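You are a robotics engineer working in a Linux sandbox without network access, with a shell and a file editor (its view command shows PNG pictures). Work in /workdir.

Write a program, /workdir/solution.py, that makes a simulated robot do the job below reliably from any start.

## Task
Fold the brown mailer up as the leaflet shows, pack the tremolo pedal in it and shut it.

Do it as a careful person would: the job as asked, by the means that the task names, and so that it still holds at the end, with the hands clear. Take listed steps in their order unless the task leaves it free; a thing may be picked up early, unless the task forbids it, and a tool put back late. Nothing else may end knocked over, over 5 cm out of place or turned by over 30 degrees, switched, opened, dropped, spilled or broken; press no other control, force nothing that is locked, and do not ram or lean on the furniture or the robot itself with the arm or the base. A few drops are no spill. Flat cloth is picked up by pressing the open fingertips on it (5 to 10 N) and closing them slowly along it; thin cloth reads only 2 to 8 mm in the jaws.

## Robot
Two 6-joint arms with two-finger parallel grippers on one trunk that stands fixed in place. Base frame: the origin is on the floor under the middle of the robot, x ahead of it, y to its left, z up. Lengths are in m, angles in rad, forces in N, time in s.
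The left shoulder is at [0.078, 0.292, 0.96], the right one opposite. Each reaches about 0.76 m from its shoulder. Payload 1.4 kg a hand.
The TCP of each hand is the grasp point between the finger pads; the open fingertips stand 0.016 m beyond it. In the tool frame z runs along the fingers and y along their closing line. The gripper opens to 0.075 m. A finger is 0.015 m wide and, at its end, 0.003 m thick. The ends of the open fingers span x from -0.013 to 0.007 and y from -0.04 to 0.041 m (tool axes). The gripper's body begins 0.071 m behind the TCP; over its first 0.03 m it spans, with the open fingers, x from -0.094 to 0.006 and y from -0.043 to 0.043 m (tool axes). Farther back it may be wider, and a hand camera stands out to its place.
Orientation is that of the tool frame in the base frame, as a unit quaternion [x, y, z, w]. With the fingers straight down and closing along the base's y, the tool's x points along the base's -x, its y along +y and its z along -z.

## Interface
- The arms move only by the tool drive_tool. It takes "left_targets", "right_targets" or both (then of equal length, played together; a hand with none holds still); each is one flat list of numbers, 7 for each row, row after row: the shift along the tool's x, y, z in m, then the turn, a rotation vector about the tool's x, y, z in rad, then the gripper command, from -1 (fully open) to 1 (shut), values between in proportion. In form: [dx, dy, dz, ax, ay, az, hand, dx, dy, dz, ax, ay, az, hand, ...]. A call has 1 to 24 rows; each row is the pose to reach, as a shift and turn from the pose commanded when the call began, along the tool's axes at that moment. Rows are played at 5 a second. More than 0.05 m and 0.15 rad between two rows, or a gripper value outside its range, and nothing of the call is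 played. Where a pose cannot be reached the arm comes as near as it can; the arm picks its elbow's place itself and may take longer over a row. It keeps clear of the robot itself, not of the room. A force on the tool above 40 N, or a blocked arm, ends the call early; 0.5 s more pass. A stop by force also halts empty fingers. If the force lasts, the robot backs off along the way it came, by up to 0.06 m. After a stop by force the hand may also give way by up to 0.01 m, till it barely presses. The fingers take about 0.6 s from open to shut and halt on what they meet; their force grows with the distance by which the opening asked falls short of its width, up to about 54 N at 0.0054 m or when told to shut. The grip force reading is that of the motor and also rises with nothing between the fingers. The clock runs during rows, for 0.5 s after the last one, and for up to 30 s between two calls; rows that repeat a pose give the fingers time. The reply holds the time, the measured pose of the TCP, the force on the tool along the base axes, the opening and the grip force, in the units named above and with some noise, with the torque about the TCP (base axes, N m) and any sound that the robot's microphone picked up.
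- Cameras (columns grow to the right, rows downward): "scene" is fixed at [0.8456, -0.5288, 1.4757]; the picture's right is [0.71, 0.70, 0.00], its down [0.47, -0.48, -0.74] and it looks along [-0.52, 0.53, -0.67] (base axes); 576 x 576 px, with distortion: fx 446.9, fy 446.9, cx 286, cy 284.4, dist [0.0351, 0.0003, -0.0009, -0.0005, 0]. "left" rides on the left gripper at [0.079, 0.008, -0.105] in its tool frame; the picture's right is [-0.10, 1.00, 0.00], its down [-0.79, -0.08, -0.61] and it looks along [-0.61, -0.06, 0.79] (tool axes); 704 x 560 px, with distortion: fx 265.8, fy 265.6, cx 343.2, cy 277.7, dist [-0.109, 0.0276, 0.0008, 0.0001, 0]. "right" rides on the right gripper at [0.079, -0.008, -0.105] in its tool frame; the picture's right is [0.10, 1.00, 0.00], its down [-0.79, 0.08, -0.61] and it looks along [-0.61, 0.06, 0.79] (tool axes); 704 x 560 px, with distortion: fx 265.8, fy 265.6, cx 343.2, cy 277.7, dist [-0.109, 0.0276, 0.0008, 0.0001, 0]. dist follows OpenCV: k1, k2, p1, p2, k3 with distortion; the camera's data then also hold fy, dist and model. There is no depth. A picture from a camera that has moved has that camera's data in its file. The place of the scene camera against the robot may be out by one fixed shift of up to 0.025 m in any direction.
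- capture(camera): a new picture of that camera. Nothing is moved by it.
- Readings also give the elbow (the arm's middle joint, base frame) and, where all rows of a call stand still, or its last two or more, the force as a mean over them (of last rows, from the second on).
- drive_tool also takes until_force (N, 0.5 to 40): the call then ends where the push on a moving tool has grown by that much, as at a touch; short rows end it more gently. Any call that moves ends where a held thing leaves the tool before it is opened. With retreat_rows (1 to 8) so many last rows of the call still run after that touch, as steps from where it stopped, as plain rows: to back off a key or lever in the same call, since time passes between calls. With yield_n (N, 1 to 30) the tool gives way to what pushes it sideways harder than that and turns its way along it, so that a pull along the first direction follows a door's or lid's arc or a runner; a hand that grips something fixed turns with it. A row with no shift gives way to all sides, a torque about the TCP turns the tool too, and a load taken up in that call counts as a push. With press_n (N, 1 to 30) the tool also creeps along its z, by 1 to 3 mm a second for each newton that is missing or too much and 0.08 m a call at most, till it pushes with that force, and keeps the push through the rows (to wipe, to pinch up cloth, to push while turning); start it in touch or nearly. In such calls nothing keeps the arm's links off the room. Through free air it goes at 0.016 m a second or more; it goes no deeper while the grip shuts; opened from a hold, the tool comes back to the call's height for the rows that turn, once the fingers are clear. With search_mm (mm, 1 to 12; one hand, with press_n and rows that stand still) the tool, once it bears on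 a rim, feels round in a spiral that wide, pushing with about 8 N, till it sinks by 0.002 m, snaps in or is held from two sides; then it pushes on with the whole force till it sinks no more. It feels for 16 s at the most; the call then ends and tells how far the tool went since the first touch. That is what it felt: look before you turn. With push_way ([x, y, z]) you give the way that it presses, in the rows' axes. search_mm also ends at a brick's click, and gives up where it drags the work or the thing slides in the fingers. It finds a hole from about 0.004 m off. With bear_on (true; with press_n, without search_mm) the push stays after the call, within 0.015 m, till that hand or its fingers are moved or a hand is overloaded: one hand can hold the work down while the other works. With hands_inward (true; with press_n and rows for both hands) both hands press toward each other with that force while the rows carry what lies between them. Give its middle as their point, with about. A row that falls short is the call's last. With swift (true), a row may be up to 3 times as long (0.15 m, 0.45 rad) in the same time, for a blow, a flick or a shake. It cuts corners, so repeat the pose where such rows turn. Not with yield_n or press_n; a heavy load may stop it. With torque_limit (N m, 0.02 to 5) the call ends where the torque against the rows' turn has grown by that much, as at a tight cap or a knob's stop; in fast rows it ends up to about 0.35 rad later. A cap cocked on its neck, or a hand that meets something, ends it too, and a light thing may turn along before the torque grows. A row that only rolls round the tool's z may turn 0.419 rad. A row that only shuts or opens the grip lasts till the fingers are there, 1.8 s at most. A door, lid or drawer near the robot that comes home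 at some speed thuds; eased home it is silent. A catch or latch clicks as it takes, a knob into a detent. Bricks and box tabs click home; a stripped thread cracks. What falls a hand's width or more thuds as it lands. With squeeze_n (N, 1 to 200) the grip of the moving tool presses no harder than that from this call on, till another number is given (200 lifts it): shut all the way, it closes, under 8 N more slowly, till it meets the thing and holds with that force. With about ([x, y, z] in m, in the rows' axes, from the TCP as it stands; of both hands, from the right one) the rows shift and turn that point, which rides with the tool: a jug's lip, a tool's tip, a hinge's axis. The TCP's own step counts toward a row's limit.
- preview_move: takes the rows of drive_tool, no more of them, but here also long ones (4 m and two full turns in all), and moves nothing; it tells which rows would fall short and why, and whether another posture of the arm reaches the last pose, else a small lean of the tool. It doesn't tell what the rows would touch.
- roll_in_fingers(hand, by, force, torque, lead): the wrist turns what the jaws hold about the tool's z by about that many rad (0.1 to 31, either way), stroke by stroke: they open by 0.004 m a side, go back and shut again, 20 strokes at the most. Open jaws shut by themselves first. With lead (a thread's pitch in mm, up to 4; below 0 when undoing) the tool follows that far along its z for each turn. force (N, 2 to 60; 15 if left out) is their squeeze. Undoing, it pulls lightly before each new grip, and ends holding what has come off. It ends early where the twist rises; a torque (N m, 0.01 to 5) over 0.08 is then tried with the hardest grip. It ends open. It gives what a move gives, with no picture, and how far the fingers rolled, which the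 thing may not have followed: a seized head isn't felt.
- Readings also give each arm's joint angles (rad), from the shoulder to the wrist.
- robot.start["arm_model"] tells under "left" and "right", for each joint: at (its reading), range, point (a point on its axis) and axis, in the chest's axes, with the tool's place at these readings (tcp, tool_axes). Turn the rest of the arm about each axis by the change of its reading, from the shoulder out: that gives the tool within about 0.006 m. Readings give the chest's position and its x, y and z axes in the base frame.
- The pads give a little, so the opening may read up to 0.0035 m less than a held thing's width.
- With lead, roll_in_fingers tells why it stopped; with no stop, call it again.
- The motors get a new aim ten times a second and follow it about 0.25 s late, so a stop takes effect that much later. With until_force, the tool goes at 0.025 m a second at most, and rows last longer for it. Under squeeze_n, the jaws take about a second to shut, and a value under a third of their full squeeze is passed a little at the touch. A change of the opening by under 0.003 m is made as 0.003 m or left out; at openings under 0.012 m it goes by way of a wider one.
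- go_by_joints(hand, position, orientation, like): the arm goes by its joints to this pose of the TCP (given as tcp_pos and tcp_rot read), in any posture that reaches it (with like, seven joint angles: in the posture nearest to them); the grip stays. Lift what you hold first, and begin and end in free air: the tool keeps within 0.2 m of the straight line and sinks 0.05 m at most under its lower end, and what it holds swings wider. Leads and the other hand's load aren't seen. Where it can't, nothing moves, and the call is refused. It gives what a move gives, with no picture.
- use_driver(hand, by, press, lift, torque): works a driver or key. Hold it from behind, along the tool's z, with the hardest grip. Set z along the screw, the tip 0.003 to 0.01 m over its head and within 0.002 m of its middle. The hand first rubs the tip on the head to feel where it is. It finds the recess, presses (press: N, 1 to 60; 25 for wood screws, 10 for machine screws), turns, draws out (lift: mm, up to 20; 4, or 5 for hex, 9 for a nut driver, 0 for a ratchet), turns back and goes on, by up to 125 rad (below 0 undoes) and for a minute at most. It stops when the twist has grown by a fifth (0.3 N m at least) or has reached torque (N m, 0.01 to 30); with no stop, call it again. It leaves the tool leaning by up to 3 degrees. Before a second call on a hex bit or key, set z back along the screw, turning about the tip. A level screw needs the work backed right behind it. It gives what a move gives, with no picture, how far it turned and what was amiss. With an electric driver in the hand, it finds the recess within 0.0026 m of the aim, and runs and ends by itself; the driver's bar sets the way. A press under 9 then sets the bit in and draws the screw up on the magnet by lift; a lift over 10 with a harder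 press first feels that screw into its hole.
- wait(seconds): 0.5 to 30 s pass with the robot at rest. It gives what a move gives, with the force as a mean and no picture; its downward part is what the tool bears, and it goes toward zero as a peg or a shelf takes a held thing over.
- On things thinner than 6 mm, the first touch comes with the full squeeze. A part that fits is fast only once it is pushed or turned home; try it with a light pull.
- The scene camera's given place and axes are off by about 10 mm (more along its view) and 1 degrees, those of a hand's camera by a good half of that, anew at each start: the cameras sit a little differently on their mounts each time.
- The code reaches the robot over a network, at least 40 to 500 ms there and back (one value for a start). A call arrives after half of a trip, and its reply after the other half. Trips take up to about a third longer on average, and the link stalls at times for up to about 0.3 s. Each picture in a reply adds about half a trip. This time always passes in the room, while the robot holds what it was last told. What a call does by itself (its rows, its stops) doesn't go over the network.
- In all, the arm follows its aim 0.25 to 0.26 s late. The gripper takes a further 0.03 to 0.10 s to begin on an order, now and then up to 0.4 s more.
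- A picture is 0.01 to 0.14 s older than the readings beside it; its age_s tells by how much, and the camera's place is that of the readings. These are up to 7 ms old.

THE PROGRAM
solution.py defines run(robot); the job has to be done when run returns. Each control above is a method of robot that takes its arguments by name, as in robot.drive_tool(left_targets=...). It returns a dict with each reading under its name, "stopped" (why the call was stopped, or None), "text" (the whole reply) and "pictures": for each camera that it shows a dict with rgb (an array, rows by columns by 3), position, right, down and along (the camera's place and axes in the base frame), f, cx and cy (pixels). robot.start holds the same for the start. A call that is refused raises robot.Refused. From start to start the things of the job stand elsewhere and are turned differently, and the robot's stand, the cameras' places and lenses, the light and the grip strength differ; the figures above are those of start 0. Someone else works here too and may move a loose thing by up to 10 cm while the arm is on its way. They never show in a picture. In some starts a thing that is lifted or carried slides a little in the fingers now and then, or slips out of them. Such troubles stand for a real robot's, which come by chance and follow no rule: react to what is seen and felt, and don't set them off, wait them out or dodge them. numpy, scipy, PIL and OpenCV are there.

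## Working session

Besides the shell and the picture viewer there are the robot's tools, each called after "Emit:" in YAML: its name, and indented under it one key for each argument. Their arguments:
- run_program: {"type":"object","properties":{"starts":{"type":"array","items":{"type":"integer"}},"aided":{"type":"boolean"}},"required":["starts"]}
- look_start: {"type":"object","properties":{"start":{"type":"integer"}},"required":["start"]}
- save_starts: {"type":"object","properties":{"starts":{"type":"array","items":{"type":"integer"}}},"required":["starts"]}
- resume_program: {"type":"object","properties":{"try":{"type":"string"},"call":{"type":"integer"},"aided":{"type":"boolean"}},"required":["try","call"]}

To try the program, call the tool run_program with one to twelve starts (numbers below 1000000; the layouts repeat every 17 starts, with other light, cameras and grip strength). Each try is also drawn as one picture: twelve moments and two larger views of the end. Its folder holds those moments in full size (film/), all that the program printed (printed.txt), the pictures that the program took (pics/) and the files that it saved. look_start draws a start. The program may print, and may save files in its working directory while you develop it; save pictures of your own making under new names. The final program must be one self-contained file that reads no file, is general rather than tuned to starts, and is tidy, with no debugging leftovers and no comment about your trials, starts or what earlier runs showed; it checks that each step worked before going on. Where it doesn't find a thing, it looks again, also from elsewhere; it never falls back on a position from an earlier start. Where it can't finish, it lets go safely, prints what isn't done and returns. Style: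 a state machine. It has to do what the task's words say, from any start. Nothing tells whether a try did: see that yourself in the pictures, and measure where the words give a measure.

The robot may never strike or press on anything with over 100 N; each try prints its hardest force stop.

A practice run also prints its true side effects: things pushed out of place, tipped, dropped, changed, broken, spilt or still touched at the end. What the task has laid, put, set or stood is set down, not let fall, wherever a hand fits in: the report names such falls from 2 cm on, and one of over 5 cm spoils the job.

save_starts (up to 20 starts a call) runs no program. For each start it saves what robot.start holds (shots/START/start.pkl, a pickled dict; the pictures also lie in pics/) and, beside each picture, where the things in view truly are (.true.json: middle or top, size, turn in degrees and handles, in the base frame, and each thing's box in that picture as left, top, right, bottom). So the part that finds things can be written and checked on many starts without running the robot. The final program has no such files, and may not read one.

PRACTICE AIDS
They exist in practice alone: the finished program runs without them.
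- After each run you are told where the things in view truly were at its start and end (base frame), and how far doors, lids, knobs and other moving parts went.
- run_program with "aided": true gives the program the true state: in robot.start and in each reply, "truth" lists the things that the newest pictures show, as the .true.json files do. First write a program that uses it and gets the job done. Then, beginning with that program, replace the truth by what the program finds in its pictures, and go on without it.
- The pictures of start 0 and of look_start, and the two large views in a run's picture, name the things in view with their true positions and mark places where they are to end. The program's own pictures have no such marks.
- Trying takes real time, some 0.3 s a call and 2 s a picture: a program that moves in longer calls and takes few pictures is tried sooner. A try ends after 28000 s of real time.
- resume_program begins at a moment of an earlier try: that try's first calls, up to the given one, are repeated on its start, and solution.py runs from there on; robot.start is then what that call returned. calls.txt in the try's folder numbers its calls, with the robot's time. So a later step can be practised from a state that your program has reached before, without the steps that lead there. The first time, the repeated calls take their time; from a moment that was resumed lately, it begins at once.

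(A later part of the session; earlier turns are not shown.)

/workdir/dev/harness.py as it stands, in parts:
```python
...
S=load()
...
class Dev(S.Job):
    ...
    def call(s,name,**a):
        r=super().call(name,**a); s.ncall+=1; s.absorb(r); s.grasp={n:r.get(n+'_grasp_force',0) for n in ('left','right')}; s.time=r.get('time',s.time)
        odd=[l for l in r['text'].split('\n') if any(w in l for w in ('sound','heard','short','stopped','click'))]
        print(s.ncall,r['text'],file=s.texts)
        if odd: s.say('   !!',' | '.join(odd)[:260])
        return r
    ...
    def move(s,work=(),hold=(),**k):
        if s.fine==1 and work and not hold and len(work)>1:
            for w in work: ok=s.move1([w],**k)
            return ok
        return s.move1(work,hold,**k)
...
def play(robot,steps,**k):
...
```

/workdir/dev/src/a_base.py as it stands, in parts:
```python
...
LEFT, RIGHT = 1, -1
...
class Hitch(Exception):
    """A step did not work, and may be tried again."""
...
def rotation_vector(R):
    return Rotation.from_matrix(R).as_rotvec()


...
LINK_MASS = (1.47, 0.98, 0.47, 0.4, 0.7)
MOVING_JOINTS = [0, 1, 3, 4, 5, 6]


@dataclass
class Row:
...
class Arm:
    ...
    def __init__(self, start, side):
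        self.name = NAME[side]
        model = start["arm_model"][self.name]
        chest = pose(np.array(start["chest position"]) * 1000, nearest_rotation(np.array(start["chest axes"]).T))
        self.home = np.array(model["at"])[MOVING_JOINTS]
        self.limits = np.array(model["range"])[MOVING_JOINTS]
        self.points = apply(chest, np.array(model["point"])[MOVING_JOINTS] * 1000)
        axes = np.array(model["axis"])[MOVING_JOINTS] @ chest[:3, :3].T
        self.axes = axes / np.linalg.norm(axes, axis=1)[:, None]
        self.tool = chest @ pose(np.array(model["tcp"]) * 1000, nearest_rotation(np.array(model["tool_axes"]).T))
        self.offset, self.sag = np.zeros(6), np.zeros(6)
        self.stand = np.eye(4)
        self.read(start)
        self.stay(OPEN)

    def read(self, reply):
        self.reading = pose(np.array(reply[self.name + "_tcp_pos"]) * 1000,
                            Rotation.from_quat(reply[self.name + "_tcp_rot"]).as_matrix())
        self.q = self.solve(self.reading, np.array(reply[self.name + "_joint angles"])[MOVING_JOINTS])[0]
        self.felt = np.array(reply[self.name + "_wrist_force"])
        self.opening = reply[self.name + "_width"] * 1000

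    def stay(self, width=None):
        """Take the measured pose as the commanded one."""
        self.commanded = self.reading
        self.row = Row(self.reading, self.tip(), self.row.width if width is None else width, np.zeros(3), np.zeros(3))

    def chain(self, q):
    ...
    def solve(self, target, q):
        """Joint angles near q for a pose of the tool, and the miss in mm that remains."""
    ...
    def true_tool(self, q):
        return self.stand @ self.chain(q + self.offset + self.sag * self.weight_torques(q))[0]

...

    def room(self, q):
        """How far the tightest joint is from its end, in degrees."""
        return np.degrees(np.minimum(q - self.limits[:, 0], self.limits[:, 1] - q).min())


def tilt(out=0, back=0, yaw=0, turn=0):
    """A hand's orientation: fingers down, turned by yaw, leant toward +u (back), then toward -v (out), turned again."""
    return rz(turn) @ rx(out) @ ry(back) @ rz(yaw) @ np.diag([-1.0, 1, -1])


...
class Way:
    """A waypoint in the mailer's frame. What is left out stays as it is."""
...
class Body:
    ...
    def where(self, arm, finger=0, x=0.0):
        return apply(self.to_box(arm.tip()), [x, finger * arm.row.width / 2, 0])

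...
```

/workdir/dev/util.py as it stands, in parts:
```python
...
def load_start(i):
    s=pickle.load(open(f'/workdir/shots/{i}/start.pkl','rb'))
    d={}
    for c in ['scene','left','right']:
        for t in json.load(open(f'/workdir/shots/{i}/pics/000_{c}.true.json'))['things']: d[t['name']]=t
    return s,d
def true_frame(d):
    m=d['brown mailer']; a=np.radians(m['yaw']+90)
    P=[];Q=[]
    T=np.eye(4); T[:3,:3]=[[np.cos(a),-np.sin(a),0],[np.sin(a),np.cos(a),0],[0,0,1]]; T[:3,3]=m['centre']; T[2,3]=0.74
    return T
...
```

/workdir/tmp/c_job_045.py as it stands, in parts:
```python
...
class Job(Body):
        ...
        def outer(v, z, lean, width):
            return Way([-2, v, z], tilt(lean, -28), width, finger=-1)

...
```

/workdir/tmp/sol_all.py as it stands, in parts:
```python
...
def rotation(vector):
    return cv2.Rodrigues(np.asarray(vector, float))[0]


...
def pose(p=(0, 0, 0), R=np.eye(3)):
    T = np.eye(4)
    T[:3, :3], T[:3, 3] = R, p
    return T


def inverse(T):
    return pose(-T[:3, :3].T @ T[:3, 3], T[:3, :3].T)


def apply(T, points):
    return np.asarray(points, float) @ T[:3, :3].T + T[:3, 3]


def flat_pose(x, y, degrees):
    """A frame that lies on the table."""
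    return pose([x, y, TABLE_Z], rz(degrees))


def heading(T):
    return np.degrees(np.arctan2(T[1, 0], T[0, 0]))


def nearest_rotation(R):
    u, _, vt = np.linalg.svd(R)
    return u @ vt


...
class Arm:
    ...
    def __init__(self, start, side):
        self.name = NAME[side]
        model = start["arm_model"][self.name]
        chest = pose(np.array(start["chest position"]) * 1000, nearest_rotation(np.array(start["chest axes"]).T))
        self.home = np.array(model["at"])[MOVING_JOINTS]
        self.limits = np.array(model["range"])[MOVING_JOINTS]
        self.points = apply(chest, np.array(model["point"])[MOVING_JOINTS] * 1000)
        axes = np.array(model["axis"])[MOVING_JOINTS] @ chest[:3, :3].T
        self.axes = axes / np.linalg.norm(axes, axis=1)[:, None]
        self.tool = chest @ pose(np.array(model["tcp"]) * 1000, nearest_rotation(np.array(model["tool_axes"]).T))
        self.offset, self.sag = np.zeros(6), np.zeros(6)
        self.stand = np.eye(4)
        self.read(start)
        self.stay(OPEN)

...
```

```bash
cd /workdir; cat > dev/src/b_sight.py <<'E'
# ---------------------------------------------------------------- pictures

CARD_WARMTH, PEDAL_WARMTH = 0.47, 0.8       # log(red / blue) over that of the table


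class Picture:
    """A picture reduced to the warmth of its colours, blank where it is dark or shows the robot."""

    def __init__(self, data, place, play, robot_parts):
        self.data, self.place = data, place
        self.play = np.repeat([play[0], np.radians(play[1])], 3)        # how far the camera may be off
        rgb = cv2.GaussianBlur(data["rgb"].astype(np.float32), (0, 0), 0.7) + 4
        hidden = np.zeros(rgb.shape[:2], np.uint8)
        for part in robot_parts:
            if apply(inverse(place), part)[:, 2].min() > 15:
                hull = cv2.convexHull(self.project(part).astype(np.int32))
                cv2.fillConvexPoly(hidden, hull, 1)
                cv2.polylines(hidden, [hull], True, 1, 7)
        warmth, light = np.log(rgb[..., 0] / rgb[..., 2]), rgb.mean(2)
        self.known = (hidden == 0) & (light > 0.27 * np.percentile(light, 90))
        values = warmth[self.known] if self.known.any() else np.zeros(1)
        self.warmth = warmth - np.median(values[values < np.percentile(values, 8) + 0.07])
        self.maps = {}

    def project(self, points, place=None):
        p = apply(inverse(self.place if place is None else place), points)
        x, y = np.moveaxis(np.clip(p[..., :2] / np.maximum(p[..., 2:], 1e-3), -2.6, 2.6), -1, 0)
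        k1, k2, p1, p2, k3 = self.data["dist"]
        r2 = x * x + y * y
        gain = 1 + r2 * (k1 + r2 * (k2 + r2 * k3))
        return np.stack([self.data["f"] * (x * gain + 2 * p1 * x * y + p2 * (r2 + 2 * x * x)) + self.data["cx"],
                         self.data["fy"] * (y * gain + p1 * (r2 + 2 * y * y) + 2 * p2 * x * y) + self.data["cy"]], -1)

    def likeness(self, thing):
        """1 where a pixel has the thing's colour, -1 where it has not, 0 where that can't be told."""
        if thing not in self.maps:
            self.maps[thing] = (np.clip(thing.colour(self.warmth), -1, 1) * self.known).astype(np.float32)
        return self.maps[thing]

    def sample(self, thing, pixels):
        return map_coordinates(self.likeness(thing), [pixels[..., 1], pixels[..., 0]], order=1)


def camera_place(data):
    return pose(np.array(data["position"]) * 1000,
                nearest_rotation(np.array([data["right"], data["down"], data["along"]], float).T))


# ---------------------------------------------------------------- finding things by their outlines

class Thing:
    """Flat faces on the table. A state is a dict with x, y, turn and the angles of its creases."""

    def __init__(self, outlines, thickness, face_poses, colour):
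        self.face_poses, self.colour = face_poses, colour
        self.faces, self.spans, first = {}, [], 0
        for key, outline in outlines.items():
            sides = np.roll(outline, -1, 0) - outline
            sense = np.sign(np.sum(outline[:, 0] * sides[:, 1] - outline[:, 1] * sides[:, 0]))
            rim = []
            for corner, side in zip(outline, sides):
                length = np.linalg.norm(side)
                count = int(length / 5) + 1
                outward = sense * np.array([side[1], -side[0], 0]) / length
                rim += [[(*corner + side * t / count, thickness / 2), outward, (0, 0, thickness / 2)] for t in range(count)]
            self.faces[key] = np.array(rim)
            self.spans.append(slice(first, first + len(rim)))
            first += len(rim)

    def rim(self, state):
        """Points round all faces in the base frame, the way outward at each, and half the thickness across."""
        T = state_pose(state)
        poses = self.face_poses(state)
        rims = []
        for key, rim in self.faces.items():
            P = T @ poses[key]
            rims.append(rim @ P[:3, :3].T + [P[:3, 3], (0, 0, 0), (0, 0, 0)])
        return np.concatenate(rims).transpose(1, 0, 2)

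    def cover(self, picture, points, scale=1):
        """The pixels that faces with these rims cover, in the picture enlarged by scale."""
        mask = np.zeros(np.array(picture.known.shape) * scale, np.uint8)
        for rim in points:
            pixels = np.round(picture.project(rim) * scale * 8).astype(np.int32)
            for span in self.spans:
                cv2.fillPoly(mask, [pixels[span]], 1, shift=3)
        return mask


def state_pose(state):
    return flat_pose(state["x"], state["y"], state["turn"])


def pose_state(T):
    return {"x": T[0, 3], "y": T[1, 3], "turn": heading(T)}


def block(size):
    """A block with the pedal's colour, its length along y."""
    outlines, poses = {}, {}
    for axis, R in enumerate((ry(90), rx(90), np.eye(3))):
        for sign in (-1, 1):
            outlines[axis, sign] = np.array([(1, 1), (-1, 1), (-1, -1), (1, -1)]) * np.abs(R.T @ size)[:2] / 2
            poses[axis, sign] = pose(np.array(size) / 2 * (sign * np.eye(3)[axis] + [0, 0, 1]), R)
    thing = Thing(outlines, 0, lambda state: poses, lambda warmth: (warmth - PEDAL_WARMTH) / 0.25)
    thing.size = size
    return thing


MAILER = Thing({key: panel.outline for key, panel in PANELS.items()}, CARD, panel_poses,
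               lambda warmth: (2 * warmth / CARD_WARMTH - 1) * (warmth < PEDAL_WARMTH))
PEDAL, PEDAL_ON_SIDE = block((44, 94, 32)), block((32, 94, 44))


def overlap(pictures, thing, state):
    """For each picture, how many more of the pixels that the thing would cover have its colour than not."""
    points = thing.rim(state)[:1]
    return np.array([picture.likeness(thing)[thing.cover(picture, points) > 0].sum() for picture in pictures])


def climb(pictures, thing, state, spread):
    """Change the state, by steps that begin as large as spread, till the thing covers its colour best."""
    weights = 1 / (500.0 + np.array([thing.cover(picture, thing.rim(state)[:1]).sum() for picture in pictures]))
    best = overlap(pictures, thing, state) @ weights
    for scale in (1, 1, 0.5, 0.5, 0.25):
        for key, step in spread.items():
            for sign in (1, -1):
                for _ in range(3):
                    trial = {**state, key: state.get(key, 0) + sign * scale * step}
                    score = overlap(pictures, thing, trial) @ weights
                    if score < best + 2e-4:
                        break
                    state, best = trial, score
    return state


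def sweep(pictures, thing, state, reach, turns):
    """Likely states within reach of the given one, the best first."""
    points = thing.rim({**state, "x": 0, "y": 0, "turn": 0})[0] - [0, 0, TABLE_Z]
    points = np.concatenate([(0.7 * points[span] + 0.3 * points[span].mean(0))[::6] for span in thing.spans])
    steps = np.arange(-reach, reach + 1, 15)
    places = np.array([(state["x"] + a, state["y"] + b, TABLE_Z) for a in steps for b in steps])
    found = []
    for turn in state["turn"] + np.array(turns):
        cloud = places[:, None] + points @ rz(turn).T
        scores = sum(picture.sample(thing, picture.project(cloud)).mean(1) for picture in pictures)
        x, y, _ = places[scores.argmax()]
        found.append((scores.max(), {**state, "x": x, "y": y, "turn": turn}))
    return [state for _, state in sorted(found, key=lambda item: -item[0])]


def match_edges(picture, place, thing, rim, reach):
    """Pair the silhouette with the nearest edges. Gives rim indices, sides, edges, normals and the count of misses."""
    points, outward, across = rim
    pixels = picture.project(points, place)
    along = picture.project(points + np.cross(outward, across + 1e-3 * thing_normals(thing, points)), place) - pixels
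    normals = along[:, ::-1] * [1, -1] / (np.linalg.norm(along, axis=1)[:, None] + 1e-12)
    return normals


def nudged(place, change):
    return place @ pose(change[:3], rotation(change[3:]))
E
echo
```

```text
(no output)
```

```bash
cd /workdir; python3 - <<'E'
s=open('dev/src/b_sight.py').read()
s=s[:s.index('def match_edges')]
s=s.replace('''            sides = np.roll(outline, -1, 0) - outline
            sense = np.sign(np.sum(outline[:, 0] * sides[:, 1] - outline[:, 1] * sides[:, 0]))
            rim = []
            for corner, side in zip(outline, sides):
                length = np.linalg.norm(side)
                count = int(length / 5) + 1
                outward = sense * np.array([side[1], -side[0], 0]) / length
                rim += [[(*corner + side * t / count, thickness / 2), outward, (0, 0, thickness / 2)] for t in range(count)]
''','''            rim = []
            for corner, side in zip(outline, np.roll(outline, -1, 0) - outline):
                length = np.linalg.norm(side)
                count = int(length / 5) + 1
                rim += [[(*corner + side * t / count, thickness / 2), (*side / length, 0), (0, 0, thickness / 2)]
                        for t in range(count)]
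''').replace("the way outward at each","the way along at each")
s=s.replace('''    def cover(self, picture, points, scale=1):
        """The pixels that faces with these rims cover, in the picture enlarged by scale."""
        mask = np.zeros(np.array(picture.known.shape) * scale, np.uint8)
        for rim in points:
            pixels = np.round(picture.project(rim) * scale * 8).astype(np.int32)
''','''    def cover(self, picture, rims, place=None):
        """The pixels that faces with these rims cover."""
        mask = np.zeros(picture.known.shape, np.uint8)
        for rim in rims:
            pixels = np.round(picture.project(rim, place) * 8).astype(np.int32)
''')
s+='''def match_edges(picture, place, thing, rim, reach):
    """Pair points of the thing's silhouette with the nearest edges in the picture."""
    points, along, across = rim
    cover = thing.cover(picture, (points + across, points - across), place)
    middle = picture.project(points, place)
    normals = (picture.project(points + along, place) - middle)[:, ::-1] * [1, -1]
    normals /= np.linalg.norm(normals, axis=1)[:, None] + 1e-12
    sides = np.sign(np.sum((picture.project(points + across, place) - middle) * normals, 1))
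    index, sides, normals = np.tile(np.arange(len(points)), 2), np.r_[sides, -sides][:, None], np.r_[normals, -normals]
    pixels = picture.project(points[index] + sides * across[index], place)

    def beside(offsets):
        return pixels[:, None] + np.array(offsets)[:, None] * normals[:, None]

    probes = beside([-2, 2, 4])
    covered = map_coordinates(cover, [probes[..., 1], probes[..., 0]], order=0, cval=1)
    keep = (covered == [1, 0, 0]).all(1)
    index, sides, normals, pixels = index[keep], sides[keep], normals[keep], pixels[keep]
    offsets = np.arange(-reach - 2, reach + 2.6, 0.5)
    values = picture.sample(thing, beside(offsets))
    before, after, offsets = values[:, 4:-5], values[:, 5:-4], offsets[4:-5]
    edges = (before > 0) & (after <= 0) & (values[:, :-9] > 0.3) & (values[:, 9:] < -0.3)
    offsets = np.where(edges, offsets + 0.5 * before / np.maximum(before - after, 1e-6), np.inf)
    offsets = offsets[np.arange(len(offsets)), np.abs(offsets).argmin(1)]
    hit = np.isfinite(offsets)
    missed = ~hit & (np.abs(picture.sample(thing, beside([-3, 3]))) > 0.5).all(1)
    return index[hit], sides[hit], normals[hit], pixels[hit] + offsets[hit, None] * normals[hit], missed.sum()


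def nudged(place, change):
    return place @ pose(change[:3], rotation(change[3:]))


@dataclass
class Sighting:
    state: dict
    places: list            # of the cameras
    covariance: np.ndarray  # of the free parts of the state, then of those places
    hits: int               # points of the silhouette that lie on an edge
    share: float            # their share among those that could be told

    def good(self, hits=60, share=0.7):
        return self.hits >= hits and self.share >= share


def fit(pictures, thing, state, spread):
    """Lay the silhouette on the edges, by changing what spread names and the places of the cameras."""
    scales = np.concatenate([list(spread.values()), *[picture.play for picture in pictures]])

    def unpack(x):
        x = x * scales
        return ({**state, **{key: state.get(key, 0) + change for key, change in zip(spread, x)}},
                [nudged(picture.place, change) for picture, change in zip(pictures, x[len(spread):].reshape(-1, 6))])

    def gaps(x):
        trial, places = unpack(x)
        points, _, across = thing.rim(trial)
        return np.concatenate([np.sum((picture.project(points[index] + sides * across[index], place) - edges) * normals, 1)
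                               for picture, place, (index, sides, normals, edges, _) in zip(pictures, places, matches)])

    x = np.zeros(len(scales))
    for reach in (16, 12, 8, 5, 4, 3, 3):
        trial, places = unpack(x)
        matches = [match_edges(picture, place, thing, thing.rim(trial), reach) for picture, place in zip(pictures, places)]
        gap = gaps(x)
        J = np.array([(gaps(x + change) - gap) / 1e-3 for change in np.eye(len(x)) * 1e-3]).T
        change = np.zeros(len(x))
        for _ in range(6):
            weights = 2.5 / reach ** 2 / (1 + ((gap + J @ change) / (0.3 * reach)) ** 2)
            information = J.T @ (J * weights[:, None]) + np.eye(len(x))
            change = -np.linalg.solve(information, J.T @ (weights * gap) + x)
        x += change
    hits = int(np.sum(np.abs(gaps(x)) < 2))
    return Sighting(*unpack(x), np.linalg.inv(information) * np.outer(scales, scales), hits,
                    hits / (1 + len(gap) + sum(match[-1] for match in matches)))
'''
open('dev/src/b_sight.py','w').write(s)

s=open('dev/src/a_base.py').read()
s=s.replace('''        self.stand = np.eye(4)
        self.read(start)
''','''        self.stand = np.eye(4)
        self.read(start)
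        self.mount = inverse(self.reading) @ camera_place(start["pictures"][self.name])
''').replace('''    def room(self, q):''','''    def parts(self):
        """Points round each convex part of the arm."""
        T = self.true_tool(self.q)
        parts = [[(x, y, z) for x in (-94, 12) for y in (-63, 63) for z in (-55, -85)]]
        for sign in (-1, 1):
            parts += [[(x, sign * (self.opening / 2 + y * thickness), z) for x, thickness, z in piece for y in (0, 1)]
                      for piece in FINGER]
        parts = [apply(T, part) for part in parts]
        _, points, axes = self.chain(self.q + self.offset)
        centres = [apply(T, [-44, 0, -100])]
        for point, axis in zip(points[4:0:-1], axes[4:0:-1]):
            centres.append(point + axis * ((centres[-1] - point) @ axis))
        rods = [(a, b, 38) for a, b in zip(centres, centres[1:])]
        rods += [(centres[1] - 70 * axes[4], centres[1] + 70 * axes[4], 28), (*apply(T, [(0, 0, -130), (90, 0, -118)]), 14)]
        cube = np.array([(x, y, z) for x in (-1, 1) for y in (-1, 1) for z in (-1, 1)])
        return parts + [np.r_[a + size * cube, b + size * cube] for a, b, size in rods]

    def room(self, q):''').replace('''MOVING_JOINTS = [0, 1, 3, 4, 5, 6]
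''','''MOVING_JOINTS = [0, 1, 3, 4, 5, 6]
FINGER = ([(7, 3, 16), (-6, 3, 16), (-40, 11, -20), (10, 11, -20)],
          [(-40, 11, -20), (10, 11, -20), (15, 23, -55), (-90, 23, -55), (-90, 20, -46)])      # x, thickness, z
''')
open('dev/src/a_base.py','w').write(s)
E
cat > dev/src/b_teyes.py <<'E'
WORK_PLACE = flat_pose(385, 60, 10)     # where both hands reach all parts of the flat blank
VIEWS = [((0, -170, 130), tilt(15)), ((-10, -135, 95), tilt(52)), ((-50, -135, 100), tilt(30, -32, 20)),
         ((-50, -130, 100), tilt(5, -25, 70)), ((-30, -135, 95), tilt(38, -10, 100, -15)),
         ((-20, -140, 110), tilt(42, 0, 145, -40)), ((50, -135, 115), tilt(12, -5, 130)), ((20, -135, 120), tilt(10, 0, 80)),
         ((30, -140, 110), tilt(35, 8, 25))]
PLACE_SPREAD = {"x": 8, "y": 8, "turn": 3}


class Eyes(Body):
    """Calibrates arms and cameras on the flat blank, and keeps track of the mailer and the pedal."""

    def __init__(self, robot):
        super().__init__(robot)
        self.scene_place = camera_place(robot.start["pictures"]["scene"])
        self.given = [arm.mount for arm in self.arms.values()] + [self.scene_place]
        self.mailer = pose_state(WORK_PLACE)
        self.pedal, self.pedal_shape = {"x": 540, "y": -100, "turn": 0}, PEDAL

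    def picture(self, arm=None, play=(1.0, 0.25)):
        """A picture by that hand's camera, or else by the scene camera."""
        name = arm.name if arm else "scene"
        data = self.call("capture", camera=name)["pictures"][name]
        return Picture(data, arm.true_tool(arm.q) @ arm.mount if arm else self.scene_place, play,
                       [part for each in self.arms.values() for part in each.parts()])

    def register(self, picture, state):
        """Find the flat blank in one picture, and the camera's place against it."""
        def refine(guess):
            guess = climb([picture], MAILER, guess, {"x": 16, "y": 16, "turn": 6})
            return fit([picture], MAILER, guess, {})

        sighting = refine(state)
        if not sighting.good(120, 0.8):
            guesses = sweep([picture], MAILER, state, 195, range(0, 360, 15))[:4]
            sighting = max([sighting, *map(refine, guesses)], key=lambda found: found.hits * found.share)
        return sighting if sighting.good(100, 0.75) else None

    def calibrate(self, views):
        """Look at the flat blank from several poses, and work out how arms and cameras differ from their readings."""
        self.box, self.side = WORK_PLACE, RIGHT
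        flip = np.diag([1, -1, 1])
        seen = []
        for number, (p, R) in enumerate(views):
            self.move([Way(p, R, 0)], [Way(flip @ p, flip @ R @ flip, 0)], step=35, turn=7.5, settle=2)
            for arm in [*self.arms.values(), None][:2 if number else 3]:
                sighting = self.register(self.picture(arm, (15, 3)), self.mailer)
                if sighting:
                    self.mailer = sighting.state
                    noise = sighting.covariance + np.diag(np.repeat([0.6, 0.003], 3) ** 2)
                    seen.append((arm, arm and arm.q, inverse(state_pose(sighting.state)) @ sighting.places[0],
                                 np.linalg.inv(np.linalg.cholesky(noise))))
        if min(sum(view[0] is arm for view in seen) for arm in self.arms.values()) < 0.6 * len(views):
            raise Hitch("the flat mailer was not seen well enough")
        return self.adjust(seen)

    def adjust(self, seen):
        """Fit the corrections of arms and cameras, and the blank's place, to these views of it."""
        arm_scales = np.r_[[0.04] * 6, 0, 0.001, 0.003, 0.005, 0.005, 0.002, 3, 3, 3, 6, 6, 12, 0.01, 0.01, 0.01]
        scales = np.r_[arm_scales, arm_scales, 25, 25, 25, 0.02, 0.02, 0.02, 200, 200, 50]
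        start = self.mailer

        def misfits(x):
            x = x * scales
            for arm, mount, own in zip(self.arms.values(), self.given, x[:42].reshape(2, -1)):
                arm.offset, arm.sag, arm.stand, arm.mount = own[:6], own[6:12], pose(own[12:15]), nudged(mount, own[15:])
            self.scene_place = nudged(self.given[2], x[42:48])
            self.mailer = {key: start[key] + change for key, change in zip(PLACE_SPREAD, x[48:])}
            result = []
            for arm, q, place, weight in seen:
                T = inverse(state_pose(self.mailer) @ place) @ (arm.true_tool(q) @ arm.mount if arm else self.scene_place)
                result.append(weight @ np.r_[T[:3, 3], rotation_vector(T[:3, :3])])
            return np.array(result)

        def softened(x):
            misfit = misfits(x)
            return np.r_[(misfit / (1 + np.sum(misfit ** 2, 1, keepdims=True) / 20) ** 0.25).ravel(), x]

        x = least_squares(softened, np.zeros(len(scales)), max_nfev=12).x
        misfit = np.linalg.norm(misfits(x), axis=1)
        for arm in self.arms.values():
            arm.stay()
        self.box = state_pose(self.mailer)
        if np.mean(misfit > 9) > 0.25:
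            raise Hitch("the views of the mailer don't agree")
        return misfit
E
cat > /tmp/p1.py <<'E'
import sys,time; sys.path.insert(0,'/workdir/dev')
from harness import *
from util import load_start,true_frame
from PIL import Image
import cv2
def draw(pic,thing,state,place=None):
    im=pic.data['rgb'].copy(); im[~pic.known]=im[~pic.known]//2+np.uint8([0,0,60])
    m=S.match_edges(pic,pic.place if place is None else place,thing,thing.rim(state),3)
    c=thing.cover(pic,thing.rim(state)[:1],place); im[cv2.morphologyEx(c,cv2.MORPH_GRADIENT,np.ones((2,2)))>0]=(255,0,0)
    for x,y in m[3]: cv2.circle(im,(int(round(x)),int(round(y))),1,(0,255,0),-1)
    return im
if __name__=='__main__':
  ims=[]
  for i in range(17):
    s,d=load_start(i); Tm=true_frame(d); Tm[:3,3]*=1000
    j=S.Eyes(type('R',(),dict(start=s,capture=lambda self,camera:s))()); o='%2d'%i
    for arm in (None,j.arms[1],j.arms[-1]):
        t=time.time(); p=j.picture(arm,(15,3)); g=j.register(p,j.mailer)
        if g is None: o+=' | none %.1fs'%(time.time()-t); ims.append(draw(p,S.MAILER,S.pose_state(Tm))); continue
        B=p.place@S.inverse(g.places[0])@S.state_pose(g.state); D=S.inverse(Tm)@B
        o+=' | %d %.2f %s %.1fs'%(g.hits,g.share,np.round([*D[:3,3],S.heading(D)]).astype(int).tolist(),time.time()-t)
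        if i in(1,2,3): ims.append(draw(p,S.MAILER,g.state,g.places[0]))
    print(o)
  ims=[cv2.resize(x,(500,440)) for x in ims][:12]; ims+=[ims[0]*0]*(-len(ims)%3)
  Image.fromarray(np.vstack([np.hstack(ims[k:k+3]) for k in range(0,len(ims),3)])).save('/workdir/tmp/a.png')
E
python3 /tmp/p1.py
```

```text
 0 | 264 0.98 [0, -13, -1, 1] 0.3s | 228 0.99 [6, -21, 1, 3] 0.2s | 156 0.82 [-1, 18, -4, 1] 0.2s
 1 | 234 0.98 [9, 14, -2, 0] 0.2s | 270 1.00 [5, -10, 5, 2] 0.2s | 270 1.00 [0, 10, 7, -2] 0.2s
 2 | 214 1.00 [11, -12, 1, 0] 1.5s | 243 0.99 [-23, -11, -7, -2] 0.3s | 161 0.95 [-47, -16, -7, 4] 0.2s
 3 | 237 0.81 [17, -10, 13, 0] 0.2s | 245 0.99 [-6, 17, 11, -2] 0.2s | none 1.4s
 4 | 284 0.99 [11, -20, 22, 0] 0.2s | 206 1.00 [-22, -22, 19, -1] 1.5s | 240 0.92 [-3, -5, -6, -2] 1.4s
 5 | 275 0.99 [-2, 9, 9, 1] 0.2s | 247 0.99 [4, -16, -1, 0] 2.0s | 183 0.98 [-9, 7, 10, 0] 2.3s
 6 | 309 0.99 [-15, 27, 18, 0] 0.4s | 197 0.99 [16, -11, 9, -1] 0.4s | 176 0.99 [-29, 17, -12, 4] 0.3s
 7 | 285 0.99 [-3, 21, 20, 0] 0.3s | 218 0.98 [-9, 12, 2, -6] 0.3s | 242 0.98 [-23, 11, 0, 7] 0.4s
 8 | 290 0.99 [15, -1, 43, 1] 0.3s | 237 1.00 [-2, 0, -7, 1] 0.4s | 223 0.90 [1, -15, -3, -1] 0.3s
 9 | 308 1.00 [-8, -25, -4, 0] 0.4s | 260 0.98 [8, 0, 1, 2] 0.4s | none 1.6s
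10 | 280 0.99 [-30, -23, 2, 0] 1.5s | 244 0.99 [-11, -15, 17, 3] 1.9s | none 1.6s
11 | 306 0.99 [-47, 31, 4, 0] 0.2s | 287 0.99 [8, -4, 0, 3] 0.2s | 183 0.99 [17, -16, 2, 0] 0.2s
12 | 249 0.99 [5, -8, 5, -1] 1.7s | 226 0.98 [-15, -18, 8, 1] 1.6s | none 1.4s
13 | 315 1.00 [-25, -12, 21, 1] 0.2s | 290 0.99 [0, -17, 5, 0] 0.2s | 162 0.99 [10, -4, 1, -1] 0.2s
14 | 315 0.99 [-3, 5, 20, 0] 0.2s | 246 0.99 [-10, -6, 7, 1] 1.4s | 273 0.99 [-9, -1, 3, -1] 0.2s
15 | 318 1.00 [2, 15, 8, -1] 0.2s | 229 0.99 [5, -4, 2, -1] 0.2s | 251 1.00 [3, -14, 24, -5] 0.2s
16 | 245 0.99 [30, 4, 14, -1] 0.2s | 218 0.93 [-5, -13, 6, 0] 1.4s | 223 0.98 [9, 1, 10, -3] 1.4s
```

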